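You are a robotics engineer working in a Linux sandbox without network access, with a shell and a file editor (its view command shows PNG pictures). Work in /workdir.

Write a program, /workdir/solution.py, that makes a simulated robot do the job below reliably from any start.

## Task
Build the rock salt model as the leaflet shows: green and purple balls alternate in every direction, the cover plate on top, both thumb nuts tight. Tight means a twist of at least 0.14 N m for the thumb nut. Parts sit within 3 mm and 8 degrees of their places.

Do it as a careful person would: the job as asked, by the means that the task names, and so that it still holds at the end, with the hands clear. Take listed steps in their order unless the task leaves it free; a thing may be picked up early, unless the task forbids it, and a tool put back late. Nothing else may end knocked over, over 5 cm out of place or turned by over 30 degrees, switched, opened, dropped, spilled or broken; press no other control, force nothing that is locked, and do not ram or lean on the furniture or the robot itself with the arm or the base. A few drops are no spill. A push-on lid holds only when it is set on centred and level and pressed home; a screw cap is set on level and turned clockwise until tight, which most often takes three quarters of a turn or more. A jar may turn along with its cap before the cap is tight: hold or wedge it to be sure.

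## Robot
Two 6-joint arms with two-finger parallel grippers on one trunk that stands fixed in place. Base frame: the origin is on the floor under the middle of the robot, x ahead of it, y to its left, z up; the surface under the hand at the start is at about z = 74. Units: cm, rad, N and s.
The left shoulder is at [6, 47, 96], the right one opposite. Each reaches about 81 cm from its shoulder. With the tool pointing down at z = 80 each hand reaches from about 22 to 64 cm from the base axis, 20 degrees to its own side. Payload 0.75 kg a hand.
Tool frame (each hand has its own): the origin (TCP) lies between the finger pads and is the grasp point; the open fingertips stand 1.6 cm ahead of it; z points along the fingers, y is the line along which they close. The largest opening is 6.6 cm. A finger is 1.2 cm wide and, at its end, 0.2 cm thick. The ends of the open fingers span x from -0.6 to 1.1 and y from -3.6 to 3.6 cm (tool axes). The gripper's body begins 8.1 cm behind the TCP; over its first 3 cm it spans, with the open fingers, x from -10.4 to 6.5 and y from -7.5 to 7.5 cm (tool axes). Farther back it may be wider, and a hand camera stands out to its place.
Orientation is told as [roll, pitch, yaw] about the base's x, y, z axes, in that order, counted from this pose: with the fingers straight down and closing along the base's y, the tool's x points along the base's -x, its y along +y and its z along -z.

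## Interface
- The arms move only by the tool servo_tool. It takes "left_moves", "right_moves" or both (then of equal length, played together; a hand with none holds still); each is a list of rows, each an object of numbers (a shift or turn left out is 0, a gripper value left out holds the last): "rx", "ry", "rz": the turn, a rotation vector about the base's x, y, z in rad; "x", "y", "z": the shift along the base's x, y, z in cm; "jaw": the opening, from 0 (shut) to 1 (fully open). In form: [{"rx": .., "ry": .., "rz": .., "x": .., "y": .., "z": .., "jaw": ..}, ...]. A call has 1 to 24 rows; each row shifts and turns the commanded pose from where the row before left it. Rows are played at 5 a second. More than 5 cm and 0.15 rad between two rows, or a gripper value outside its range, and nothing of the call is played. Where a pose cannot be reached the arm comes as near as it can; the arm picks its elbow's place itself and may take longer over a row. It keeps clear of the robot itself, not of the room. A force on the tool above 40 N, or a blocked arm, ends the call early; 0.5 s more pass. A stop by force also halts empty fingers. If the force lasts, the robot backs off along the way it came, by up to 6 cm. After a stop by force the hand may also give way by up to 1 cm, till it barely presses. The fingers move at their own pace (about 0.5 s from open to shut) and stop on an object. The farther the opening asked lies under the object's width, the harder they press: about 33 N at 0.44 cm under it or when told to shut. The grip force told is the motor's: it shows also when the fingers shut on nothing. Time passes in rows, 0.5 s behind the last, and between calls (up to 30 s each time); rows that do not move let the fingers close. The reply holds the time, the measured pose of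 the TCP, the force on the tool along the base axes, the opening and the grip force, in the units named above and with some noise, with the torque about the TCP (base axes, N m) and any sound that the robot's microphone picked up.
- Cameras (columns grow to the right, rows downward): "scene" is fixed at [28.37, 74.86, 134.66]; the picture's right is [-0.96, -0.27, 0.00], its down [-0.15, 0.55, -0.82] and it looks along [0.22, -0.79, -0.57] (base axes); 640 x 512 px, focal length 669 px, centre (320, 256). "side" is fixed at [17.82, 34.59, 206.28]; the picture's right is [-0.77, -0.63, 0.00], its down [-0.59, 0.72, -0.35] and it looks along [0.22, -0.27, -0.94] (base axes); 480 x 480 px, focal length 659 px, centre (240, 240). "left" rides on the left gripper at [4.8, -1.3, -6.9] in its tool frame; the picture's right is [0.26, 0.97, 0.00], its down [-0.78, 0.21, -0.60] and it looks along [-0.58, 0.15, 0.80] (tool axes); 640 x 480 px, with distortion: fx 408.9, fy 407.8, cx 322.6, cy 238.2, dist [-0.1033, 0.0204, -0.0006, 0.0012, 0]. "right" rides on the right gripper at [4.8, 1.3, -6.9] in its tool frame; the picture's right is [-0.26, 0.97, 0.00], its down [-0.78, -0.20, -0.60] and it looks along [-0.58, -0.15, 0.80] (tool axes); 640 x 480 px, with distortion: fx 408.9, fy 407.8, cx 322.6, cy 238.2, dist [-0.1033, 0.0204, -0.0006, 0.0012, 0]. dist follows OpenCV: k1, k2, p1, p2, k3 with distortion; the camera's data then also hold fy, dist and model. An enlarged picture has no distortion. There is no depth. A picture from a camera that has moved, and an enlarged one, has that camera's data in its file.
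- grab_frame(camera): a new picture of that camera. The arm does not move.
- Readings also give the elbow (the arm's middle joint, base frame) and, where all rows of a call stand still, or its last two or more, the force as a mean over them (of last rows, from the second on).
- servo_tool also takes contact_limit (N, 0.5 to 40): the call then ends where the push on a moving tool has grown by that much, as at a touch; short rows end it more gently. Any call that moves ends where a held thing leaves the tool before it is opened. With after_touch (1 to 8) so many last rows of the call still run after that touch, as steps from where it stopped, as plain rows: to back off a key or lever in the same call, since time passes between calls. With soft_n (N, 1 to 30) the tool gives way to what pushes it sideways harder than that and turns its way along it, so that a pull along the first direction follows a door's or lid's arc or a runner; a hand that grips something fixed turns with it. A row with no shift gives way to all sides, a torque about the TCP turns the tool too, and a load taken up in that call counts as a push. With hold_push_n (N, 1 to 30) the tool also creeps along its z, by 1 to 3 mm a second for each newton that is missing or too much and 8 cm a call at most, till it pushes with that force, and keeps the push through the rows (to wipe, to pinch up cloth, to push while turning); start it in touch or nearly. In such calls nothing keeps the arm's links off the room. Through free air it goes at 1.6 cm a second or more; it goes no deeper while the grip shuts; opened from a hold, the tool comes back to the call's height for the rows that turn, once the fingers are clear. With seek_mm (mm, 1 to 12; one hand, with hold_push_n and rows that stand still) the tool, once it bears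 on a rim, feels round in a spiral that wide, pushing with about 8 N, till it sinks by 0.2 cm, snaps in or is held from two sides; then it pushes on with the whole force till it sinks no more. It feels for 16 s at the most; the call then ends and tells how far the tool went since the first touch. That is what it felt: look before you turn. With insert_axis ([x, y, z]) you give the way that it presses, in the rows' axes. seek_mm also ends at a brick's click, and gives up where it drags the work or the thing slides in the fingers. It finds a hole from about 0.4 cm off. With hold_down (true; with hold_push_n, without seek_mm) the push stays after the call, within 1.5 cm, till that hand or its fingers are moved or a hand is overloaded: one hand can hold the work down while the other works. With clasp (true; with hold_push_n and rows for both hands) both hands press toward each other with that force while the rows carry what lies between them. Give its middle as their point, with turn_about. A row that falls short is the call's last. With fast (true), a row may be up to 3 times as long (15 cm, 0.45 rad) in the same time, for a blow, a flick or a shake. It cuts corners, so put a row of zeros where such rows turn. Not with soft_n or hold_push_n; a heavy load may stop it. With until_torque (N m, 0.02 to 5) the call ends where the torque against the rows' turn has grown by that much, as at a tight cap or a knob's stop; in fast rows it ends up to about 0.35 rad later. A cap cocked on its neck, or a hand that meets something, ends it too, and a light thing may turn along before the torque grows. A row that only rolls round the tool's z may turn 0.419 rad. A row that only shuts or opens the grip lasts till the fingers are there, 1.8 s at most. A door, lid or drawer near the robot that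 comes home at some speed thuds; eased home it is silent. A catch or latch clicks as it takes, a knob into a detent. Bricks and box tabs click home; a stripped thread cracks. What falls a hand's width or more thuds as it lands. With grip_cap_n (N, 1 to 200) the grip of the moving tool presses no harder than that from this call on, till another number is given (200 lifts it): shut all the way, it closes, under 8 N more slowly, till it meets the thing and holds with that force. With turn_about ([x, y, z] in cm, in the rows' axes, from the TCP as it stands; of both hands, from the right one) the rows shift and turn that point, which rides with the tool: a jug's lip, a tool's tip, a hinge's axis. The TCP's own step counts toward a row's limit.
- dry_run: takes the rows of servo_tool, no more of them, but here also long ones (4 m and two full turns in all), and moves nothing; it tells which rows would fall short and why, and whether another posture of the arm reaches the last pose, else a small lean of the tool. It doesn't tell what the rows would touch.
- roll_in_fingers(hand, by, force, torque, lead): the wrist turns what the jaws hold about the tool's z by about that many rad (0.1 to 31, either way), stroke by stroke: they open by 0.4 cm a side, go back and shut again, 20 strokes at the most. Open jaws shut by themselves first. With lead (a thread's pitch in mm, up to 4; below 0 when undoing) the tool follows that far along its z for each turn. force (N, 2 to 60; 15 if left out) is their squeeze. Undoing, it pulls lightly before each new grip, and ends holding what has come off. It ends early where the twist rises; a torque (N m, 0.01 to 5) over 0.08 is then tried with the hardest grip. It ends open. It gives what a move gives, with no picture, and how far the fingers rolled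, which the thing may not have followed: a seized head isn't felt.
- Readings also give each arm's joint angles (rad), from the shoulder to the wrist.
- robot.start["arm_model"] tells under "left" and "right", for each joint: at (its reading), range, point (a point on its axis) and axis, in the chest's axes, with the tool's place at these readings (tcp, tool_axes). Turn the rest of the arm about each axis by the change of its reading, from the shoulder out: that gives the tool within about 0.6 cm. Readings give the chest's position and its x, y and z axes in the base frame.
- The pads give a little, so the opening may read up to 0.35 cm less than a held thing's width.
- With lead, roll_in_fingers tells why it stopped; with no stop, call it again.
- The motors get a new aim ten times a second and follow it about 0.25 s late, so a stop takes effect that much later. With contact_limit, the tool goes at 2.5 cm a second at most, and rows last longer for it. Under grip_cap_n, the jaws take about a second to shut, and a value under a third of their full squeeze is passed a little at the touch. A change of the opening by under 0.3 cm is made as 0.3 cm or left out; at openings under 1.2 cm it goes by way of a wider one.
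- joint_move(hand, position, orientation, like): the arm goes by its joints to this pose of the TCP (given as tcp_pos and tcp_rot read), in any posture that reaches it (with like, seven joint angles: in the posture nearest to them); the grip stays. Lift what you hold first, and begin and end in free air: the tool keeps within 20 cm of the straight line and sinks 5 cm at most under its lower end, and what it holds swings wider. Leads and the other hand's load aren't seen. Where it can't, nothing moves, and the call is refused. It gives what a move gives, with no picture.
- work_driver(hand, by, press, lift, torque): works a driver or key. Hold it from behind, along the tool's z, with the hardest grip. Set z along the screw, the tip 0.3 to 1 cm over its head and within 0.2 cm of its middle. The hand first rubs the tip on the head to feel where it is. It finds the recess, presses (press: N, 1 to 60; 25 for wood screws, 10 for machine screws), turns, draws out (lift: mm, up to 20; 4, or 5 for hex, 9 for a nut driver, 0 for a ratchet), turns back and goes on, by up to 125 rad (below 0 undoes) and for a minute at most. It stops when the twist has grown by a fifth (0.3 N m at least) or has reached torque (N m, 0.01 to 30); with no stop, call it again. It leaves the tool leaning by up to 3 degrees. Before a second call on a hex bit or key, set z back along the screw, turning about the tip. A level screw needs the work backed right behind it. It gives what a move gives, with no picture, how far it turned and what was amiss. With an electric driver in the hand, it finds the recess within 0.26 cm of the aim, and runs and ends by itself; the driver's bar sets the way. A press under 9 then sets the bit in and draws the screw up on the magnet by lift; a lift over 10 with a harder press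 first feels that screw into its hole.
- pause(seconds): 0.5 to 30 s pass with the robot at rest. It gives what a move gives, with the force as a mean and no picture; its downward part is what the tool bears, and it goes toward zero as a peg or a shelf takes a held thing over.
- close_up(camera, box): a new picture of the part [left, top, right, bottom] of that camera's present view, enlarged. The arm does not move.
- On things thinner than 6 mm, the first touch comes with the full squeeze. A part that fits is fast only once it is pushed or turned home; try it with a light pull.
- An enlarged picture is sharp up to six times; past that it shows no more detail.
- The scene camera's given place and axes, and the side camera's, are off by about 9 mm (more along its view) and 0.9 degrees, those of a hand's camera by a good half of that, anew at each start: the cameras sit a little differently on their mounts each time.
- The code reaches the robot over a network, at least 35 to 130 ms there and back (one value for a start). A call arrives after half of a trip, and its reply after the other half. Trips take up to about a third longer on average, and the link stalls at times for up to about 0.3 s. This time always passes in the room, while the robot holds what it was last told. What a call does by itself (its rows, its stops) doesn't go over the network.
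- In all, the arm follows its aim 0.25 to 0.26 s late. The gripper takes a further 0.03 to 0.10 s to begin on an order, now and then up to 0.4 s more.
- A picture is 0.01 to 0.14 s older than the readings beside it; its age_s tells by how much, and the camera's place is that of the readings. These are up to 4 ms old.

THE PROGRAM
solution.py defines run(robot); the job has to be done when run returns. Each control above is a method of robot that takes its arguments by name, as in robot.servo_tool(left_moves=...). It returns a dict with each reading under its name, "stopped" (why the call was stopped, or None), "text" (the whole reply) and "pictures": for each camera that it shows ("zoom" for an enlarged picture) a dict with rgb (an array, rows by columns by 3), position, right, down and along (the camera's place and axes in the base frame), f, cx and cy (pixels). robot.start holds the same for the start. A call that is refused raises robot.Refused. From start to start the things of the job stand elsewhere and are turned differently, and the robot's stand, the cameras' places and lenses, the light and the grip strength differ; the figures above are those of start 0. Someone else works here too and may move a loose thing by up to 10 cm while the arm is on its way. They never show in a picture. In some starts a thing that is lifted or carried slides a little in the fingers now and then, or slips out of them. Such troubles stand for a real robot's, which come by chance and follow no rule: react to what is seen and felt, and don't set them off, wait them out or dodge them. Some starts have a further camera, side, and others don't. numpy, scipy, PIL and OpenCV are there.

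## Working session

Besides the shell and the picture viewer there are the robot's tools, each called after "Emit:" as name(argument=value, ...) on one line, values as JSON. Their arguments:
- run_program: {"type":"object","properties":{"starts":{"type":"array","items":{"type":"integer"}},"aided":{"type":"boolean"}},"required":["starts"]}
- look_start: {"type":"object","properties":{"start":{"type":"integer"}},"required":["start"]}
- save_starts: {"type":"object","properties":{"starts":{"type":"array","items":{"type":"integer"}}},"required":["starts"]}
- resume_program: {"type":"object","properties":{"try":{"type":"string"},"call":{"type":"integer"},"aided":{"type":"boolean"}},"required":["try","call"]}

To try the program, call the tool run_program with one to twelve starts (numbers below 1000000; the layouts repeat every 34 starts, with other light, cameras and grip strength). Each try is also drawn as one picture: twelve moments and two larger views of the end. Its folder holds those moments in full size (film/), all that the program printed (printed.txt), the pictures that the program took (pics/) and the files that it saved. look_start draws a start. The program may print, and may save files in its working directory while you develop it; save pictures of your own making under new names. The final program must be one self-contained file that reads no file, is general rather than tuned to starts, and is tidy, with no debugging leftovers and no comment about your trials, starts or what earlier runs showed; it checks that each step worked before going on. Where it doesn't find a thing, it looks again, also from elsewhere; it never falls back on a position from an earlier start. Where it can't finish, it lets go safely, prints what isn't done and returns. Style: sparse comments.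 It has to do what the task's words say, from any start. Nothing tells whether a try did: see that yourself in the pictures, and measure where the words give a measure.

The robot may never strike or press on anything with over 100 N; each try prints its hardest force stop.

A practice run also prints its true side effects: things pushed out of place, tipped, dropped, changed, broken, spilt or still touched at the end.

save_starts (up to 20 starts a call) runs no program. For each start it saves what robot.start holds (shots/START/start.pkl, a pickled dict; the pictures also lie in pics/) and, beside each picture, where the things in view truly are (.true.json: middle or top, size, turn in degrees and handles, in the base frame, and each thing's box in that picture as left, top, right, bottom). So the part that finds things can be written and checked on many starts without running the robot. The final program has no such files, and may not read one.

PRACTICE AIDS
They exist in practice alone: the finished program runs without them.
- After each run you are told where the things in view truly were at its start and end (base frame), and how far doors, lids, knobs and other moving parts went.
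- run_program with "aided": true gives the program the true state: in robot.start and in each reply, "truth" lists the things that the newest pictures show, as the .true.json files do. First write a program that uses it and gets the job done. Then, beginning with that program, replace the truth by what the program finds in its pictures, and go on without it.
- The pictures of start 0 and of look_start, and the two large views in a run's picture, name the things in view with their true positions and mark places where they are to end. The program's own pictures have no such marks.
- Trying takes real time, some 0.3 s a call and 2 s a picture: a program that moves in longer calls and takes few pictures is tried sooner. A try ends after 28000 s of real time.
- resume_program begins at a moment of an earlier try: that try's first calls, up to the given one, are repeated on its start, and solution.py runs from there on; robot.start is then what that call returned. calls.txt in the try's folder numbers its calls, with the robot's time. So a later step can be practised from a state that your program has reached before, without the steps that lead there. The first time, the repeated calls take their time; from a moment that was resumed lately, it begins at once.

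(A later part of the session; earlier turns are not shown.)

```bash
cd /workdir; cat src/25_things.py src/30_balls.py
```

```text
def around(axis, count):
    first = unit(np.cross(axis, [.1, 1, 0]))
    turn = np.arange(count)[:, None] * 2 * np.pi / count
    return np.cos(turn) * first + np.sin(turn) * np.cross(axis, first)


def segment(a, b, count, margin=.12):
    a, b = np.array(a, float), np.array(b, float)
    return np.c_[a + np.linspace(margin, 1 - margin, count)[:, None] * (b - a), np.tile(unit(b - a), (count, 1))]


def circle(centre, radius, count):
    turn = np.arange(count) * 2 * np.pi / count
    spokes = np.c_[np.cos(turn), np.sin(turn), np.zeros(count)]
    return np.c_[centre + radius * spokes, np.cross(UP, spokes)]


def flanks(foot, height, radius, eye, count):
    """The two sides of an upright cylinder as seen from `eye`."""
    toward = (eye - foot) * [1, 1, 0]
    share = min(radius / norm(toward), 1)
    side = np.cross(UP, unit(toward)) * np.sqrt(1 - share ** 2)
    feet = [foot + radius * (share * unit(toward) + sign * side) for sign in (1, -1)]
    return np.r_[segment(feet[0], feet[0] + UP * height, count, .05),
                 segment(feet[1] + UP * height, feet[1], count, .05)]


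def finger_edges(gap):
    """The fingertips' outline in the tool frame; each tangent runs with the finger on the same side."""
    corners = np.array([[1.527, 1.755, -2], [.815, .193, 1.555], [.815, -.006, 1.555],
                        [-.167, -.006, 1.552], [-1.457, .356, -2]]) + [0, gap / 2, 0]
    edges = np.r_[segment(*corners[:2], 8), segment(*corners[2:4], 6, .15), segment(*corners[3:], 8)]
    return np.r_[edges, edges * [1, -1, 1, -1, 1, -1]]


def limb(centre, radius, eye, count):
    """The outline of a sphere as seen from `eye`."""
    toward, share = unit(eye - centre), radius / norm(eye - centre)
    spokes = around(toward, count)
    return np.c_[centre + radius * (share * toward + np.sqrt(1 - share ** 2) * spokes), np.cross(toward, spokes)]


def facing(edges, centre, eye):
    return unit((edges[:, :3] - centre) * [1, 1, 0]) @ unit((eye - centre) * [1, 1, 0])


def visible(eye, points, spheres):
    rays, distance = unit(points - eye), norm(points - eye)
    free = np.ones(distance.shape, bool)
    for centre, radius in spheres:
        along = rays @ (centre - eye)
        free &= (norm(eye + along[..., None] * rays - centre) > radius + .15) | (along > distance - .05)
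        free &= norm(points - centre) > radius - .05
    return free


def axes_of(pose):
    return rot(np.r_[pose[4:], 0]) @ rot(UP * pose[3])


class Thing:
    """`pose` is its place, its turn and its lean. `rest` is the place's height over the table at the start."""

    MIDDLE = 0.

    def __init__(self, place, turn=0.):
        self.pose = np.r_[place, turn, 0, 0]

    @property
    def p(self):
        return self.pose[:3]

    @property
    def R(self):
        return axes_of(self.pose)

    def put(self, p, R):
        lean = np.cross(UP, R[:, 2])
        lean = unit(lean) * np.arctan2(norm(lean), R[2, 2])
        self.pose = np.r_[p, rotvec(rot(-lean) @ R)[2], lean[:2]]

    def world(self, points):
        return np.asarray(points, float) @ self.R.T + self.p

    def middle(self):
        return self.world(-UP * self.MIDDLE)

    def upright(self):
        return self.R[2, 2] > .92

    def wobble(self):
        """How unsure its lean is at rest."""
        return 1e-4 if abs(self.R[2, 2]) > .9 else .1

    def handle(self):
        """Where the fingertips' lowest corner goes to take it."""
        return self.p - UP * self.depth


class Ball(Thing):
    """Its place is its centre, and its axis is its bore."""

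    RADIUS = {"green": 2.04, "purple": 1.195}
    HALF_HEIGHT = {"green": 1.98, "purple": 1.08}
    GRASP_DEPTH = {"green": 1.15, "purple": .78}
    BOARD = 1.2

    def __init__(self, colour, place):
        super().__init__(place)
        self.colour, self.radius = colour, self.RADIUS[colour]
        self.width, self.under, self.depth = 2 * self.radius, self.HALF_HEIGHT[colour], self.GRASP_DEPTH[colour]
        self.rest = self.BOARD + self.under

    def spheres(self):
        return [(self.p, self.radius)]


class Progress:
    """What is on the stand: the balls' colours on each rod, the plate, and the nuts' heights over the plate."""

    def __init__(self):
        self.stacks = {corner: [] for corner in Stand.CORNERS}
        self.covered = False
        self.nuts = {}
        self.tight = []

    def missing(self):
        counts = {"balls not on their rods": 12 - sum(map(len, self.stacks.values())),
                  "cover plate not on top": 1 - self.covered, "thumb nuts not tight": 2 - len(self.tight)}
        return ", ".join(f"{count} {what}" for what, count in counts.items() if count)


class Stand(Thing):
    """Its place is the middle of the base's top. Threaded rods stand on the diagonal x = y."""

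    rest = 1.7
    HALF, PITCH, ROD = 6., 3.355, .243
    COLLAR, COLLAR_HEIGHT = .605, 1.
    THREAD, THREAD_TIP, PLAIN_TIP = 10.75, 12.05, 11.22
    FIRST_LEVEL, LEVEL, PLATE_TOP = 2.07, 3.07, 11.02
    THREADED, COLLARED = [(1, 1), (-1, -1)], [(-1, 1), (1, -1)]
    CORNERS = THREADED + COLLARED
    STEPS = [(COLLARED, "purple"), (THREADED, "green"), (THREADED, "purple"),
             (COLLARED, "green"), (COLLARED, "purple"), (THREADED, "green")]

    def __init__(self, place, turn, progress):
        super().__init__(place, turn)
        self.progress = progress

    def rod(self, corner, height=0.):
        return np.r_[np.array(corner) * self.PITCH / 2, height]

    def tip(self, corner):
        return self.rod(corner, self.PLAIN_TIP if corner in self.COLLARED else self.THREAD_TIP)

    def balls(self):
        return [(self.rod(corner, self.FIRST_LEVEL + level * self.LEVEL), Ball.RADIUS[colour])
                for corner, stack in self.progress.stacks.items() for level, colour in enumerate(stack)]

    def edges(self, eye):
        square = self.HALF * np.array([[1, 1, 0], [-1, 1, 0], [-1, -1, 0], [1, -1, 0]])
        edges = [segment(a, b, 10) for a, b in zip(square, np.roll(square, -1, 0)) if (eye - a) @ (a + b) < 0]
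        edges += [limb(centre, radius, eye, 14) for centre, radius in self.balls()]
        for corner in self.CORNERS:
            foot = self.rod(corner)
            edges.append(flanks(foot + UP * 2, self.THREAD - 2, self.ROD, eye, 14))
            if corner in self.THREADED:
                rim = circle(foot + UP * self.THREAD, self.ROD, 16)
                edges.append(flanks(foot + UP * self.THREAD, 1., self.ROD, eye, 5))
                edges.append(rim[facing(rim, foot, eye) > .6])
            else:
                rim = circle(foot + UP * self.COLLAR_HEIGHT, self.COLLAR, 16)
                edges.append(rim[facing(rim, foot, eye) > -.7])
        edges = np.concatenate(edges)
        edges = edges[visible(eye, edges[:, :3], self.balls())]
        if self.progress.covered:
            plate = Plate(UP * self.PLATE_TOP)
            edges = np.r_[edges[visible(eye, edges[:, :3], plate.spheres())],
                          plate.edges(eye - plate.p) + np.r_[plate.p, 0, 0, 0]]
        for corner, height in self.progress.nuts.items():
            edges = edges[visible(eye, edges[:, :3], Nut(self.rod(corner, self.PLATE_TOP + height)).spheres())]
        return edges


class Plate(Thing):
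    """Its place is the middle of its top."""

    rest, width, under, depth = 2.4, 5.6, .8, .95
    HOLE = .3
    HOLES = np.array([np.r_[corner, 0] for corner in Stand.CORNERS]) * Stand.PITCH / 2

    def spheres(self):
        return [(self.world([x, y, -.4]), .65) for x, y in itertools.product(np.linspace(-2.4, 2.4, 7), repeat=2)]

    def edges(self, eye):
        square = self.width / 2 * np.array([[1, 1, 0], [-1, 1, 0], [-1, -1, 0], [1, -1, 0]])
        edges = [circle(hole, self.HOLE, 12) for hole in self.HOLES]
        for a, b in zip(square, np.roll(square, -1, 0)):
            edges.append(segment(a, b, 12))
            if unit(eye - a) @ unit(a + b) > .15:
                edges.append(segment(a - UP * self.under, b - UP * self.under, 8))
        return np.concatenate(edges)


class Nut(Thing):
    """Its place is the middle of its top."""

    width, under = 2.118, 1.432
    BAND, CHAMFER, BOSS, HOLE, COUNTERSINK, MIDDLE = .905, .1, .8, .282, .38, .5
    BOARD, TURN_DEPTH = .8, .97
    FREE = .55  # how far it drops onto a rod before the thread takes
    # The ways it can lie: upright, upside down, on its band, on band and boss. Its axes and its middle's height.
    WAYS = [(rot(lean), height) for leans, height in [([np.zeros(3)], .93), ([[3.14, 0, 0]], .5),
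                                                      (1.57 * around(UP, 12), 1.06), (1.06 * around(UP, 12), 1.12)]
            for lean in leans]

    def handle(self):
        return self.middle() - UP * (.55 if self.R[2, 2] > -.5 else .2)

    def spheres(self):
        return [(self.world(-UP * .6), 1.25)]

    def edges(self, eye):
        radius = self.width / 2
        edges = [flanks(-UP * self.under, .3, self.BOSS, eye, 4)]
        for depth, size, side in (0, radius - self.CHAMFER, 1), (self.BAND, radius, -1), (self.under, self.BOSS, -1):
            rim, shows = circle(-UP * depth, size, 32), np.sign(side * (eye[2] + depth))
            edges.append(rim[(-shows * facing(rim, np.zeros(3), eye) > .3) | (shows > 0 and size == self.BOSS)])
            if shows > 0 and size < radius:
                edges.append(circle(-UP * depth, self.COUNTERSINK if depth else self.HOLE, 20))
        edges = np.concatenate(edges)
        for depth, size in (self.BAND, radius), (self.under, self.BOSS):
            rays = eye - edges[:, :3]
            way = (-depth - edges[:, 2:3]) / (rays[:, 2:] + 1e-9)
            beside = norm((edges[:, :3] + way * rays)[:, :2]) > size + .15
            edges = edges[beside | (way[:, 0] < 1e-6) | (way[:, 0] > 1)]
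        return np.r_[edges, flanks(-UP * self.BAND, self.BAND - self.CHAMFER, radius, eye, 6)]


def colour_mask(view, colour):
    r, g, b = cv2.split(cv2.GaussianBlur(view.image, (0, 0), 1.))
    if colour == "green":
        return (g - np.maximum(r, b) > .15 * (g + 12)) & (2 * g - r - b > .56 * (g + 12))
    return (b - g > .27 * (b + 12)) & (r - g > .06 * (b + 12)) & (b > r)


def cone(rays):
    """Axis and half angle of the cone through these rays."""
    axis = np.linalg.lstsq(rays, np.ones(len(rays)), rcond=None)[0]
    return unit(axis), np.arccos(min(1 / norm(axis), 1))


def search_ball(view, axis, angle):
    """The cone near a rough one whose outline shows best."""
    spokes = around(axis, 48)
    step = max(.016 * angle, .8 / view.f)
    grid = np.mgrid[-7:8, -7:8, -3:11].reshape(3, -1).T * step
    offsets = np.arange(-15, 22) * step
    lines = view.pixels(axis + np.tan(angle + offsets)[:, None, None] * spokes)
    contrast = norm(view.step(lines, unit(lines[-1] - lines[0]), max(1, step * view.f)))
    contrast = np.minimum(contrast, .45) * view.inside(lines)
    shifts = grid[:, :2] @ spokes[[0, 12]]
    index = np.rint((shifts @ spokes.T + grid[:, 2:] - offsets[0]) / step).astype(int)
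    best = contrast[index, np.arange(48)].mean(1).argmax()
    return unit(axis + shifts[best]), angle + grid[best, 2]


def trace_ball(view, axis, angle, mask):
    """Sets a cone on a ball's outline. Returns it with the share of the outline seen, or None."""
    for reach in (2.5 + .01 * angle * view.f, 2):
        spokes = around(axis, 120)
        pixels = view.pixels(axis + np.tan(angle) * spokes)
        normals = unit(view.pixels(axis + np.tan(angle + .001) * spokes) - pixels)
        shift, good = view.snap(pixels, normals, reach)
        good &= view.sample(pixels - (2 + .2 * angle * view.f) * normals, mask) > .5
        rays, used = view.rays(pixels + shift[:, None] * normals), good
        for limit in (1.5, .9, .6):
            if used.sum() < 25:
                return None
            axis, angle = cone(rays[used])
            used = good & (np.abs(np.arccos(rays @ axis) - angle) < max(limit / view.f, .006 * angle))
    return axis, angle, used.mean()


def rough_cones(view, mask):
    """Cones that fit arcs of a mask's outline."""
    random = np.random.default_rng(0)
    for contour in cv2.findContours(mask.astype(np.uint8), cv2.RETR_EXTERNAL, cv2.CHAIN_APPROX_NONE)[0]:
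        pixels = contour[view.inside(contour[:, 0], 1), 0]
        if len(pixels) < 20:
            continue
        rays = view.rays(pixels)
        for _ in range(5):
            if len(rays) < 20:
                break
            first, spread = random.integers(0, len(rays), (200, 1)), random.integers(5, len(rays) // 3, (200, 1))
            a, b, c = rays[(first + spread * np.arange(3)) % len(rays)].transpose(1, 0, 2)
            axes = unit(np.cross(b - a, c - a))
            axes *= np.sign(axes[:, 2:])
            angles = np.arccos(np.clip((axes * a).sum(1), -1, 1))
            size = angles * view.f
            off = np.abs(np.arccos(np.clip(axes @ rays.T, -1, 1)) - angles[:, None]) * view.f
            hits = off < 1 + .008 * np.minimum(size, 150)[:, None]
            score = hits.sum(1) * ((size > 5) & (angles < .45) & (hits.sum(1) > 1.4 * size))
            if score.max() < 15:
                break
            axis, angle = cone(rays[hits[score.argmax()]])
            rays = rays[rays @ axis < np.cos(angle + 3 / view.f)]
            yield axis, angle


def see_balls(view, colour, expected=None):
    """Centres, in the camera's frame, of the balls of one colour, each with the share of its outline seen."""
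    mask, radius = colour_mask(view, colour), Ball.RADIUS[colour]
    cones, found = list(rough_cones(view, mask)), []
    if expected is not None:
        centres = expected + np.r_[np.zeros((1, 3)), .25 * radius * around(unit(expected), 6)]
        cones += [(unit(centre), np.arcsin(radius / norm(centre))) for centre in centres]
    balls = [trace_ball(view, *search_ball(view, *rough), mask.astype(np.float32)) for rough in cones]
    for axis, angle, share in sorted(filter(None, balls), key=lambda ball: -ball[2]):
        if share > .3 and all(unit(other) @ axis < np.cos(.3 * angle) for other, _ in found):
            found.append((axis * radius / np.sin(angle), share))
    return found
```

```bash
cd /workdir; cat src/40_hand.py
```

```text
def marks(points, planes, weight, offset=0.):
    """Rows that each say: this point lies `offset` in front of this plane through the camera."""
    column = np.ones((len(planes), 1))
    return np.c_[column * points, planes, column * offset, column * np.reshape(weight, (-1, 1))]


def misfit(rows, local):
    return ((rows[:, 3:6] * local).sum(1) - rows[:, 6]) / norm(local) * rows[:, 7]


def ball_marks(view, centre, radius):
    bearing = marks(np.zeros(3), around(unit(centre), 4)[:2], view.f / .4)
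    return np.r_[bearing, marks(np.zeros(3), unit(centre)[None], view.f * radius / norm(centre), norm(centre))]


class Hand(Arm):
    """An arm with its camera. It learns its calibration, and where things are, from its own pictures."""

    def __init__(self, robot, side):
        super().__init__(robot, side)
        self.table = 74.
        self.seen = []
        self.load = self.grip = None

    def place_camera(self, view):
        (p, R), (eye, axes) = self.true(view.q), self.eye()
        view.p, view.R = p + R @ eye, R @ axes
        return view

    def look(self, box=None):
        if box is None:
            view = View(self.robot.grab_frame(camera=self.side)["pictures"][self.side])
        else:
            view = View(self.robot.close_up(camera=self.side, box=[int(v) for v in box])["pictures"]["zoom"])
        R = view.R @ self.mount[1].T
        view.q = self.q = self.inverse(view.p - R @ self.mount[0], R, model=self.forward)
        view.gap = self.gap
        if self.load:
            p, R = self.pose()
            self.load.put(p + R @ self.grip[0], R @ self.grip[1])
        return self.place_camera(view)

    def zoom(self, view, point, width):
        half = width * np.array([.5, .375])
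        middle = np.clip(view.project(point), half, [view.width, view.height] - half)
        return self.look(np.r_[middle - half, middle + half])

    def vantage(self, target, azimuth, tilt, distance, roll=0.):
        """The pose from which the camera sees `target` clear of the fingers and their load."""
        R = attitude(azimuth, tilt) @ rot(UP * roll)
        eye, axes = self.eye()
        return target - R @ (eye + distance * axes @ unit([.4 * self.sign if self.load else 0, -.255, 1])), R

    def adjust(self):
        """Fits the calibration, the table's height and the things' places to all that was seen."""
        things = list({id(thing): thing for _, thing, _ in self.seen if thing}.values())
        joints = np.array([q for q, _, _ in self.seen])
        rows = np.concatenate([rows for _, _, rows in self.seen])
        sighting = np.repeat(np.arange(len(self.seen)), [len(rows) for _, _, rows in self.seen])
        owner = np.array([things.index(thing) if thing else -1 for _, thing, _ in self.seen])[sighting]
        rests = np.array([thing.rest for thing in things])
        before = np.array([thing.pose[:4] for thing in things]).reshape(-1, 4)
        count = len(self.cal)

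        def residuals(x):
            cal, table, poses = x[:count], x[count], x[count + 1:].reshape(-1, 4)
            (p, R), (eye, axes) = self.true(joints, cal), self.eye(cal)
            poses0 = np.r_[poses, np.zeros((1, 4))]
            world = apply(rot(poses0[:, 3:] * UP)[owner], rows[:, :3]) + poses0[owner, :3]
            tool = np.where(owner[:, None] < 0, rows[:, :3], ((world - p[sighting])[:, None] @ R[sighting])[:, 0])
            return np.r_[misfit(rows, (tool - eye) @ axes), cal / self.CAL_SIGMA, (table - 74) / .5,
                         (poses[:, 2] - table - rests) / .03, (poses - before).ravel() / 10]

        x = solve(residuals, np.r_[self.cal, self.table, before.ravel()], len(rows))
        self.cal, self.table = x[:count], x[count]
        for thing, pose in zip(things, x[count + 1:].reshape(-1, 4)):
            thing.pose[:4] = pose
        return np.median(np.abs(residuals(x)[:len(rows)]))

    def note_fingers(self, view, search=False):
        edges = finger_edges(view.gap)
        eye, axes = self.eye()
        if search:
            grid = np.mgrid[-1.5:1.51:.1, -1.5:1.51:.1, -1.5:1.51:.1].reshape(3, -1).T
            pixels, normals = view.across((edges[:, :3] - eye - grid[:, None]) @ axes, edges[:, 3:] @ axes)
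            score = np.clip(view.step(pixels, normals, 3).mean(-1), -.2, .6).mean(1)
            eye = eye + grid[score.argmax()]
        pixels, normals = view.across((edges[:, :3] - eye) @ axes, edges[:, 3:] @ axes)
        shift, good = view.snap(pixels, normals, 5, rising=True)
        good &= view.step(pixels + shift[:, None] * normals, normals, 3).mean(-1) > .3
        if good.sum() > 20:
            planes = view.planes(pixels + shift[:, None] * normals, normals)
            self.seen.append((view.q, None, marks(edges[good, :3], planes[good], view.f)))

    def spot_balls(self, view, slack):
        """The loose balls that a picture shows, each with its centre in the camera's frame."""
        found = []
        for colour in Ball.RADIUS:
            for centre, share in see_balls(view, colour):
                ball, ray = Ball(colour, view.p + view.R @ centre), view.R @ centre
                drop = self.table + ball.rest - view.p[2]
                if share > .5 and abs(ray[2] - drop) < slack + .05 * abs(drop):
                    found.append((ball, centre))
        return found

    def sight_ball(self, view, ball, slack):
        """Where a ball is that is about where it was, or None."""
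        places = [view.p + view.R @ centre for centre, _ in see_balls(view, ball.colour, view.local(ball.p))]
        return next((place for place in places if norm(place - ball.p) < slack), None)

    def spot_bore(self, view, ball):
        """Turns a ball to where its bore shows as a dark spot. Returns whether it does."""
        toward = unit(view.p - ball.p)
        ways = np.concatenate([np.cos(a) * toward + np.sin(a) * around(toward, 120) for a in np.arange(0, 70, 2) * DEG])
        first = unit(np.cross(ways, [.1, 1, 0]))
        turns = np.arange(12)[:, None, None] * 30 * DEG
        spokes = np.cos(turns) * first + np.sin(turns) * np.cross(ways, first)

        def shade(height, radius):
            return np.log(view.sample(view.project(ball.p + height * ways + radius * spokes)).sum(-1) + 30)

        score = np.percentile(shade(np.sqrt(ball.radius ** 2 - .4), .63), 25, 0) - shade(ball.under - .13, .17).mean(0)
        if score.max() < .45:
            return False
        bore = ways[score.argmax()] * np.sign(ways[score.argmax(), 2])
        ball.pose[4:] = unit(np.cross(UP, bore))[:2] * np.arccos(bore[2]) * (bore[2] < .99)
        return True

    def note_balls(self, view, balls, slack):
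        """Matches the balls in a picture to `balls`, which may all be off by `slack`, and adds the new ones."""
        found = [(ball, centre) for ball, centre in self.spot_balls(view, slack) if norm(centre) < 40]
        shifts = [known.p - ball.p for ball, _ in found for known in balls
                  if known.colour == ball.colour and norm(known.p - ball.p) < slack + 1.5]

        def twin(ball, shift):
            near = [known for known in balls if known.colour == ball.colour and norm(known.p - ball.p - shift) < 2.2]
            return near[0] if near else None

        shift = max(shifts, default=np.zeros(3),
                    key=lambda s: sum(bool(twin(ball, s)) for ball, _ in found) - .1 * norm(s))
        for ball, centre in found:
            known = twin(ball, shift)
            if not known:
                balls.append(ball)
            self.seen.append((view.q, known or ball, ball_marks(view, centre, ball.radius)))

    def unhidden(self, view, local):
        """Which points, in the camera's frame, are in the picture and not behind a finger."""
        eye, axes = self.eye()
        rays = unit(local)
        free = view.inside(view.pixels(local), 6) & (rays[..., 2] > .6)
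        edges = finger_edges(view.gap)[[0, 8, 14, 22, 30, 36]]
        planes = unit(np.cross(edges[:, :3] - eye, edges[:, 3:])) @ axes
        behind = rays @ planes.T < .012
        return free & ~behind[..., :3].all(-1) & ~behind[..., 3:].all(-1)

    def outline(self, view, thing):
        edges = thing.edges((view.p - thing.p) @ thing.R)
        points = thing.world(edges[:, :3])
        spheres = self.load.spheres() if self.load and self.load is not thing else []
        return edges[self.unhidden(view, view.local(points)) & visible(view.p, points, spheres)]

    def search(self, view, thing, span, step, turns=(0,), axes=np.eye(3)):
        """Shifts a thing along two axes and turns it about the third to where its edges show best.

        Returns their contrast.
        """
        edges = self.outline(view, thing)
        shifts = np.mgrid[-span:span + step / 2:step, -span:span + step / 2:step, 0:1].reshape(3, -1).T @ axes.T
        width = max(1.5, .5 * step * view.f / norm(thing.p - view.p))
        best = 0, thing.p, thing.R
        for turn in turns if len(edges) else ():
            R = rot(axes[:, 2] * turn) @ thing.R
            local = view.local(edges[:, :3] @ R.T + thing.p + shifts[:, None])
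            score = np.minimum(norm(view.step(*view.across(local, edges[:, 3:] @ R.T @ view.R), width)), .7).mean(1)
            if score.max() > best[0]:
                best = score.max(), thing.p + shifts[score.argmax()], R
        thing.put(*best[1:])
        return best[0]

    def trace(self, view, thing, reach):
        edges = self.outline(view, thing)
        if len(edges) < 12:
            return np.zeros((0, 8)), 12
        pixels, normals = view.across(view.local(thing.world(edges[:, :3])), edges[:, 3:] @ thing.R.T @ view.R)
        shift, good = view.snap(pixels, normals, reach)
        planes = view.planes(pixels + shift[:, None] * normals, normals)
        return marks(edges[good, :3], planes[good], min(view.f, 600)), len(edges)

    def fit(self, view, thing, sigma, reaches=(5, 3, 2)):
        """Sets a thing on its edges in a picture. Returns the share of them that agree, and their marks."""
        before, sigma = thing.pose.copy(), np.repeat(sigma, [2, 1, 1, 2])

        def residuals(pose):
            local = view.local(rows[:, :3] @ axes_of(pose).T + pose[:3])
            return np.r_[misfit(rows, local), (pose - before) / sigma]

        for reach in reaches:
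            rows, count = self.trace(view, thing, reach)
            if len(rows) < 12:
                return 0., rows
            thing.pose = solve(residuals, thing.pose, len(rows), 5)
        return (np.abs(residuals(thing.pose)[:len(rows)]) < 1).sum() / count, rows

    def sight(self, view, thing, span, sigma, turns=(0,), axes=np.eye(3)):
        """Corrects the pose of a thing that is about where it was. Returns whether it is."""
        before = thing.pose.copy()
        share = self.fit(view, thing, sigma)[0]
        if share < .8:
            near, thing.pose = thing.pose, before.copy()
            self.search(view, thing, span, span / 10, turns, axes)
            self.search(view, thing, span / 8, span / 40, axes=axes)
            other = self.fit(view, thing, sigma)[0]
            if other < share + .08:
                thing.pose = near
            share = max(share, other)
        if share < .5:
            thing.pose = before
        return share >= .5

    def top_view(self, view, height, scale):
        """The picture laid onto a level plane: its points, their log colours and which of them show."""
        points = np.mgrid[25:85:scale, -45:45:scale, height:height + .5][..., 0].transpose(1, 2, 0)
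        local = view.local(points)
        shown = self.unhidden(view, local) & (norm(local) < 50)
        shown &= visible(view.p, points, self.load.spheres() if self.load else [])
        return points, np.log(view.sample(view.pixels(local)) + 10), shown

    def spot_stand(self, view, progress):
        """Looks for the dark square of the base, then for the turn at which collars, threads and balls fit."""
        points, colours, shown = self.top_view(view, self.table + Stand.rest, .2)
        if not shown.any():
            return None
        r, g, b = cv2.GaussianBlur(colours, (0, 0), 1.5).transpose(2, 0, 1)
        green = g - (r + b) / 2
        dark = (g < np.median(g[shown]) - .12) & (green < np.percentile(green[shown], 70) - .07)
        balls = (colour_mask(view, "green") | colour_mask(view, "purple")).astype(np.float32)
        shown &= view.sample(view.project(points), balls) < .5
        votes = np.where(shown, np.where(dark, 1, -1), 0).astype(np.float32)
        offsets = np.mgrid[-10:10.1:.2, -10:10.1:.2].transpose(1, 2, 0)
        best = .2, None, None
        for turn in np.arange(-45, 45, 5) * DEG:
            reach = np.abs(offsets @ rot(UP * turn)[:2, :2]).max(-1)
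            kernel = (reach < Stand.HALF) * 1. - ((reach > Stand.HALF + .4) & (reach < Stand.HALF + 2))
            score = cv2.filter2D(votes, -1, kernel / np.abs(kernel).sum(), borderType=cv2.BORDER_CONSTANT)
            if score.max() > best[0]:
                best = score.max(), points[np.unravel_index(score.argmax(), score.shape)], turn
        if best[1] is None:
            return None
        found = []
        for quarter in (0, np.pi / 2):
            stand = Stand(best[1], best[2] + quarter, progress)
            self.search(view, stand, .9, .1, np.arange(-4, 5) * DEG)
            self.search(view, stand, .2, .03)
            share = self.fit(view, stand, [1, .3, .1, 1e-4])[0]
            found.append((self.search(view, stand, 0, .01), share, stand))
        _, share, stand = max(found, key=lambda item: item[0])
        return stand if share > .55 else None

    def spots(self, view, height, measure, inner, outer, least):
        """Points on a level plane at which `measure` of the log colours stands out, the clearest first."""
        points, colours, shown = self.top_view(view, height, .1)
        reach = norm(np.mgrid[-2.5:2.51:.1, -2.5:2.51:.1].transpose(1, 2, 0))
        middle, ring = reach < inner, (reach >= outer[0]) & (reach < outer[1])
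        score = cv2.filter2D(measure(*cv2.split(colours)), -1, middle / middle.sum() - ring / ring.sum()) * shown
        peaks = (score > least) & (score == cv2.dilate(score, np.ones((int(14 * outer[1]) | 1,) * 2)))
        return points[peaks][np.argsort(-score[peaks])]

    def spot_plate(self, view):
        holes = self.spots(view, self.table + Plate.rest, lambda r, g, b: -g, .18, (.45, .8), .35)[:40]
        rings = view.project(holes[:, None] + .6 * around(UP, 12))
        holes = holes[view.sample(rings)[..., 2].mean(1) > 1.2 * np.median(view.image)] if len(holes) else holes
        best = .7, None
        for a, b in itertools.permutations(holes[:12], 2):
            scale = Stand.PITCH / norm(b - a)
            if .93 < scale < 1.13:
                centre = view.p + ((a + b + np.cross(UP, b - a)) / 2 - view.p) * scale
                plate = Plate(centre, wrap(azimuth_of(b - a), np.pi / 2))
                if self.search(view, plate, .2, .05) > .25:
                    share = self.fit(view, plate, [.5, .5, .1, 1e-4])[0]
                    best = max(best, (share, plate), key=lambda item: item[0])
        return best[1]

    def spot_brass(self, view, height):
        """Places near a level plane of brass-coloured things the size of a nut."""
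        def yellow(r, g, b):
            return np.minimum(r, g) - b

        return [point for point in self.spots(view, height, yellow, .9, (1.5, 2.2), .15)[:12]
                if np.median(yellow(*np.log(view.sample(view.project(point + .6 * around(UP, 12))) + 10).T)) > .48]

    def spot_nut(self, view, point, floors):
        """Makes out a nut in line with `point` that lies, any way up, at about one of these heights."""
        found, ray = [], point - view.p
        for axes, height in Nut.WAYS:
            guesses = []
            for floor in floors:
                nut = Nut(point)
                nut.put(view.p + ray * (floor + height - view.p[2]) / ray[2] + axes[:, 2] * Nut.MIDDLE, axes)
                guesses.append((self.search(view, nut, .8, .08), nut))
            nut = max(guesses, key=lambda guess: guess[0])[1]
            self.search(view, nut, .09, .03)
            share = self.fit(view, nut, [.3, .3, 1e-4, nut.wobble()])[0]
            found.append((self.search(view, nut, 0, .01), share, nut))
        contrast, share, nut = max(found, key=lambda item: item[0] * item[1])
        return nut if share > .55 and contrast > .25 else None
```

```bash
cd /workdir; sed -n 1,340p src/50_job.py
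```

```text
class Worker(Hand):
    """A hand that finds, fetches and fits the parts."""

    # The fingertips' lowest corner in the tool frame when the hand leans forward, and when it leans back.
    TIP, HEEL = np.array([.815, 0, 1.555]), np.array([-.167, 0, 1.552])
    BODY = np.array([*itertools.product((-2, 2), np.linspace(-7.5, 7.5, 7), (-8.1, -11)),
                     *itertools.product((-4, 0, 6.5), (-4, 0, 4), (-8.1, -11, -15, -20))])
    CRUISE = 18.5
    CARRY_FORCE, SPIN_FORCE, FULL_FORCE = 20, 10, 200
    TURN_TILT = 43 * DEG
    TIGHT = .06

    def __init__(self, robot, side, progress):
        super().__init__(robot, side)
        self.progress = progress
        self.balls, self.disturbed, self.stand = [], False, None
        self.board = self.pose()[0]
        self.origin, self.failed_takes = None, []

    def travel(self, p, R, gap=None, height=CRUISE):
        """Goes up, across and down."""
        level, (at, axes) = self.table + height, self.pose()
        stops = [(np.r_[at[:2], level], axes)] * int(at[2] < level - 1)
        stops += [(np.r_[p[:2], max(p[2], level)], R)] + [(p, R)] * int(p[2] < level)
        path = [self.q]
        for place, axes in stops:
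            path += self.line(self.within_reach(place, axes), axes, path[-1], 3.5)
        return self.follow(path[1:], gap)

    def observe(self, target, tilt, distance, swing=0, roll=0, height=CRUISE):
        p, R = self.vantage(target, self.bearing(target) + swing * DEG, tilt * DEG, distance, roll * DEG)
        self.travel(np.r_[p[:2], max(p[2], self.table + height)], R, height=height)
        return self.look()

    def park(self):
        azimuth = self.bearing(self.board)
        self.travel(np.r_[(self.board - 6 * heading(azimuth))[:2], self.table + self.CRUISE], attitude(azimuth, .45))

    def scan(self, spot, first=None):
        """Looks over the table within reach till `spot` finds something in a picture."""
        places = [self.shoulder + reach * heading(-self.sign * inward * DEG)
                  for reach, inward in itertools.product((62, 53, 70, 44), (42, 20, 0, 62))]
        if first is not None:
            places.insert(0, first + 4 * heading(self.bearing(first)))
        for place in places:
            found = spot(self.observe(np.r_[place[:2], self.table + 2], 12, 27))
            if found:
                return found

    def survey(self):
        """Calibrates the arm and its camera on the balls of its side and on the stand."""
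        self.cal, self.table, self.seen, self.balls = np.zeros_like(self.cal), 74., [], []

        def own(balls):
            return [ball for ball in balls if ball.p[1] * self.sign > 0]

        def spot(view):
            return own(ball for ball, _ in self.spot_balls(self.place_camera(view), 5))

        view = self.look()
        self.note_fingers(view, search=True)
        self.adjust()
        near, balls = spot(view) or self.scan(spot), []
        if not near:
            raise Failed(f"the {self.side} hand sees no balls on its side")
        for i, (swing, tilt, roll, distance) in enumerate([(0, 5, 0, 27), (-25, 15, -25, 24), (35, 30, 0, 22),
                                                           (20, 5, 25, 21), (45, 28, -20, 19), (-35, 30, 25, 22)]):
            self.board = np.r_[np.mean([ball.p[:2] for ball in near], 0), self.table + 3]
            view = self.observe(self.board, tilt, distance, self.sign * swing, roll, 11 if i else self.CRUISE)
            self.note_fingers(view)
            self.note_balls(view, balls, 4 if i < 3 else 2)
            self.adjust()
            near = own(balls) or near
        self.balls = own(balls)
        self.find_stand()
        for swing, tilt, distance, height in [(0, 15, 25, 3), (-25, 25, 20, 5), (0, 32, 14, 9),
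                                              (-45, 40, 13, 10), (40, 40, 13, 10)]:
            view = self.observe(self.stand.p + UP * height, tilt, distance, swing, height=16.5)
            self.search(view, self.stand, .6, .05)
            share, rows = self.fit(view, self.stand, [1, .1, .1, 1e-4])
            if share < .55:
                return False
            self.seen.append((view.q, self.stand, rows))
            left_over = self.adjust()
        return left_over < .4

    def find_stand(self):
        def spot(view):
            return self.spot_stand(view, self.progress)

        stand = self.stand
        for _ in range(3):
            stand = self.scan(spot, stand and stand.p)
            closer = stand and spot(self.observe(stand.p + UP * 4, 15, 25))
            if closer:
                if self.stand:
                    closer.pose[3] = self.stand.pose[3] + wrap(closer.pose[3] - self.stand.pose[3], np.pi)
                self.stand = closer
                return
        raise Failed(f"the {self.side} hand doesn't find the stand")

    def sight_stand(self, view):
        return self.sight(view, self.stand, .6, [.2, .05, .02, 1e-4], np.arange(-4, 5, 2) * DEG)

    def stand_moved(self, view):
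        """Whether the little that shows of the stand speaks against its known place."""
        stand = Stand(self.stand.p, self.stand.pose[3], self.progress)
        return len(self.outline(view, stand)) > 20 and self.fit(view, stand, [.2, .05, .02, 1e-4], (8, 4, 2))[0] < .3

    def find_ball(self, colour):
        """The nearest ball of a colour. Once one has gone astray, each is looked for anew, and so is its bore."""
        def spot(view):
            self.balls = [ball for ball, _ in self.spot_balls(view, 1)
                          if norm((ball.p - self.shoulder)[:2]) < 74 and norm((ball.p - self.stand.p)[:2]) > 4]
            return [ball for ball in self.balls if ball.colour == colour]

        balls = [ball for ball in self.balls if ball.colour == colour and not self.disturbed]
        balls = balls or self.scan(spot, self.origin[0] if self.origin else self.board)
        if not balls:
            return None
        ball = min(balls, key=lambda ball: norm(ball.p - self.shoulder))
        self.balls.remove(ball)
        if self.disturbed:
            # A bore that shows from none of these places leans away from the robot.
            ball.pose[4:] = np.cross(UP, heading(self.bearing(ball.p)))[:2] * 45 * DEG
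            for swing, tilt in (0, 0), (50, 35), (-50, 35), (0, 35):
                view = self.observe(ball.p, tilt, 25, swing, height=16)
                if self.locate(view, ball) and self.spot_bore(self.zoom(view, ball.p, 200), ball):
                    break
        return ball

    def find_plate(self):
        plate = self.scan(self.spot_plate, self.origin and self.origin[0])
        return plate and (self.spot_plate(self.observe(plate.p, 20, 25, height=16)) or plate)

    def find_nut(self, swings):
        """Looks for a loose nut within reach: on the table, a board or the stand's base, then on the plate."""
        tried = [self.nut(corner).p for corner in self.progress.nuts]

        def spot(view, floors=self.table + np.array([0, Nut.BOARD, Stand.rest])):
            level = np.mean(floors) + 1
            for point in self.spot_brass(view, level):
                if norm((point - self.shoulder)[:2]) > 76 or any(norm(point - other) < 1.8 for other in tried):
                    continue
                tried.append(point)
                for swing in swings:
                    view = self.observe(point, 20, 25, swing * self.sign, height=16)
                    for place in [p for p in self.spot_brass(view, level) if norm(p - point) < 2.5][:1]:
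                        nut = self.spot_nut(self.zoom(view, place, 160), place, floors)
                        if nut:
                            return nut

        top = self.stand.p + UP * Stand.PLATE_TOP
        return self.scan(spot, self.origin and self.origin[0]) or spot(self.observe(top, 15, 22), top[2:])

    def locate(self, view, thing):
        """Corrects the place of a loose part. Returns whether it is about where it was."""
        if not isinstance(thing, Ball):
            return self.sight(view, thing, 1.5, [.3, .1, .05, thing.wobble()], np.arange(-9, 10, 3) * DEG)
        place = self.sight_ball(view, thing, 2.5)
        if place is not None:
            level = self.table + min(thing.rest, thing.under, key=lambda height: abs(self.table + height - place[2]))
            thing.pose[:3] = view.p + (place - view.p) * (level - view.p[2]) / (place - view.p)[2]
        return place is not None

    def strain(self, p, R):
        """How awkward a pose is: near the arm's full stretch, near a straight wrist, or close to the model."""
        q, body = self.posture(p, R), self.BODY @ R.T + p
        low = body[body[:, 2] < self.table + 16]
        crowding = 7 - norm(low[:, :2] - self.stand.p[:2]).min(initial=7)
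        return (100 * max(0, .36 - q[4]) ** 2 + max(0, abs(q[3]) - 1.8) + max(0, self.stretch(p, R) - 56.3) ** 2
                + 3 * crowding)

    def reluctance(self, place, R):
        """How awkward it is to bring the fingertips to a place.

        The gripper's body keeps off other balls and off the things beside the work. A way that has failed is shunned.
        """
        p = place - R @ self.tip(R)
        body = self.BODY @ R.T + p
        bumps = sum(norm(body - ball.p).min() < ball.radius + 1.5 for ball in self.balls)
        beside = (body[:, 1] * self.sign).max() - max(place[1] * self.sign + 8, self.board[1] * self.sign + 10)
        failures = sum(abs(R[:, 1] @ other[:, 1]) > .92 for other in self.failed_takes)
        return self.strain(p, R) + 2 * (bumps + failures) + 3 * max(beside, 0)

    def plan(self, thing, corner):
        """Tool axes for taking a part, and for fitting it so that it is level."""
        tip = self.stand.world(self.stand.tip(corner)) + UP * 2
        quarters = np.arange(-1, 2) * np.pi / 2
        if isinstance(thing, Plate):
            takes, fits = (wrap(item.pose[3], np.pi / 2) + quarters for item in (thing, self.stand))
        else:
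            takes, fits = np.arange(-100, 101, 10) * DEG, [self.bearing(tip)]
        # The plate and the nuts are reached over the emptied peg board, where there is room for the gripper's body.
        best = 0 if isinstance(thing, Ball) else azimuth_of(thing.p - self.board)
        plans = []
        for azimuth, tilt in itertools.product(takes, np.arange(24, 47, 2) * DEG):
            take = attitude(azimuth, tilt)
            level = rot(-np.r_[thing.pose[4:], 0]) @ take
            lean = np.arccos(-level[2, 2])
            cost = self.reluctance(thing.handle(), take) + .5 * abs(azimuth - best)
            cost += lean + 10 * abs(lean - np.clip(lean, 24 * DEG, 46 * DEG)) + 20 * level[2, 1] ** 2
            for fit in [rot(UP * (turn - azimuth_of(level[:, 2]))) @ level for turn in fits]:
                plans.append((cost + self.strain(tip - fit @ self.TIP, fit), take, fit))
        return min(plans, key=lambda plan: plan[0])[1:]

    def holding(self):
        return .55 * self.load.width < self.gap < self.load.width + .2

    def tip(self, R):
        return self.TIP if R[2, 0] < 0 else self.HEEL

    def pick(self, thing, R):
        """Takes a part and lifts it clear. Returns whether that worked."""
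        def goal(height):
            return np.r_[thing.handle()[:2], max(thing.handle()[2], self.table + .3) + height]

        opening, tip, turn = min(thing.width + 1.5, MAX_GAP), self.tip(R), thing.pose[3]
        self.travel(goal(4.5) - 3 * R[:, 2] * [1, 1, 0] - R @ tip, R, opening)
        if not self.locate(self.look(), thing):
            return False
        if isinstance(thing, Plate):
            R = rot(UP * wrap(thing.pose[3] - turn, np.pi / 2)) @ R
        for _ in range(3):
            self.move(goal(2.5) - R @ tip, R, 1.5)
            self.line_up(tip, goal(2.5), R, .15)
            self.sink(2.5, 1.)
            there = self.locate(self.look(), thing)
            p, axes = self.pose()
            miss = p + axes @ tip - goal(0)
            if there and norm(miss) < .4:
                self.jaws(0, self.CARRY_FORCE)
                self.load, self.origin, self.failed_takes = thing, (p, axes), []
                self.grip = axes.T @ (thing.p - p) * [1, 0, 1], axes.T @ thing.R
                if self.holding():
                    self.move(p + UP * 3, R, 1.2)
                return self.holding()
            self.move(p + UP * 2.5, R, 1.5)
            if not there or miss[2] > .7:
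                break
        self.failed_takes.append(R)
        return False

    def sight_load(self, view):
        """Measures how the load lies in the fingers. Returns whether it could."""
        load, (p, R) = self.load, self.pose()
        if not self.holding():
            return False
        if isinstance(load, Ball):
            place = self.sight_ball(view, load, 1.5)
            load.pose[:3] = load.p if place is None else place
        else:
            if isinstance(load, Nut):
                view = self.zoom(view, load.middle(), 200)
            # Seen edge-on, the whole top would fit any one straight edge, so such turns are left out.
            turns = [turn for turn in np.arange(-20, 21, 4) * DEG
                     if rot(R[:, 1] * turn) @ load.R[:, 2] @ unit(view.p - load.p) > .1]
            if not self.sight(view, load, .8, [.15, .15, .03, .03], turns, R[:, [2, 0, 1]]):
                return False
        self.grip = R.T @ (load.p - p), R.T @ load.R
        return True

    def entry(self, corner, R):
        """Where the load meets the rod's tip, and the tool axes near `R` that set it level and square."""
        pose = Thing(np.zeros(3))
        pose.put(np.zeros(3), R @ self.grip[1])
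        square = wrap(self.stand.pose[3] - pose.pose[3], np.pi / 2) if isinstance(self.load, Plate) else 0
        return (self.stand.world(self.stand.tip(corner)) + UP * self.load.under,
                rot(UP * square) @ rot(-np.r_[pose.pose[4:], 0]) @ R)

    def insert(self, entry):
        """Lowers the load onto the tip, step by step as it goes in. Returns whether it is on."""
        load = self.load
        room = Nut.FREE if isinstance(load, Nut) else 1.
        for _ in range(3):
            self.sink(load.p[2] - entry[2] + room + .1, .4)
            if not self.sight_load(self.look()):
                return False
            off, depth = (entry - load.p) * [1, 1, 0], entry[2] - load.p[2]
            if depth > .6 * room and norm(off) < .6:
                return True
            if depth < .12 or norm(off) > .6:
                return False
            if norm(off) > .25:
                self.move(self.pose()[0] + off, pace=.5)
        return False

    def thread(self, corner, R):
        """Sets the load on its rod, or the plate on all four, and lets go. Returns whether that worked."""
        load, approach, found, pushes = self.load, True, False, 0
        shift, shifts = np.zeros(3), itertools.cycle([0, -.12, .12, -.22, .22])
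        for _ in range(14):
            entry, R = self.entry(corner, R)
            if approach:
                back = 4 * isinstance(load, Plate) * unit(R[:, 2] * [1, 1, 0])
                self.travel(entry + UP * (3 if back.any() else 1.5) - back - R @ self.grip[0], R)
                view = self.look()
                if not self.sight_load(view):
                    return False
                if isinstance(load, Plate):
                    if self.stand_moved(view):
                        return False
                elif not (self.sight_stand(view) or found):
                    self.find_stand()
                    found = True
                    continue
                entry, R = self.entry(corner, R)
                self.move(entry + UP * 1.5 - R @ self.grip[0], R, 1.5)
            self.move(entry + shift + UP * .55 - R @ self.grip[0], R, 1.)
            self.line_up(self.grip[0], entry + shift + UP * .55, R, .12 if isinstance(load, Ball) else .08)
            view = self.look()
            if not self.sight_load(view):
                return False
            approach = not (isinstance(load, Plate) or self.sight_stand(view) or found)
            entry = self.entry(corner, R)[0]
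            if approach or norm((load.p - entry - shift)[:2]) > (.2 if isinstance(load, Ball) else .13):
                continue
            if self.insert(entry):
                if not isinstance(load, Nut):
                    self.sink(load.p[2] - self.stand.p[2] - (10.3 if isinstance(load, Ball) else Stand.PLATE_TOP))
                self.release()
                return True
            shift, pushes = next(shifts) * unit(R[:, 2] * [1, 1, 0]), pushes + 1
            self.move(self.pose()[0] + UP * 2.5, R, 1.)
            if not self.holding() or pushes == (2 if isinstance(load, Ball) else 6):
                break
        return False

    def release(self):
        self.jaws(self.load.width + (.8 if isinstance(self.load, Ball) else 1.5))
        self.load = None
        p, R = self.pose()
        self.move(p + UP * 4 - R[:, 2], R, 2.)

    def set_down(self, p, R):
        self.travel(p + UP * 2.5, R)
        if self.holding():
            self.line_up(np.zeros(3), p + UP * 2.5, R, .12)
```

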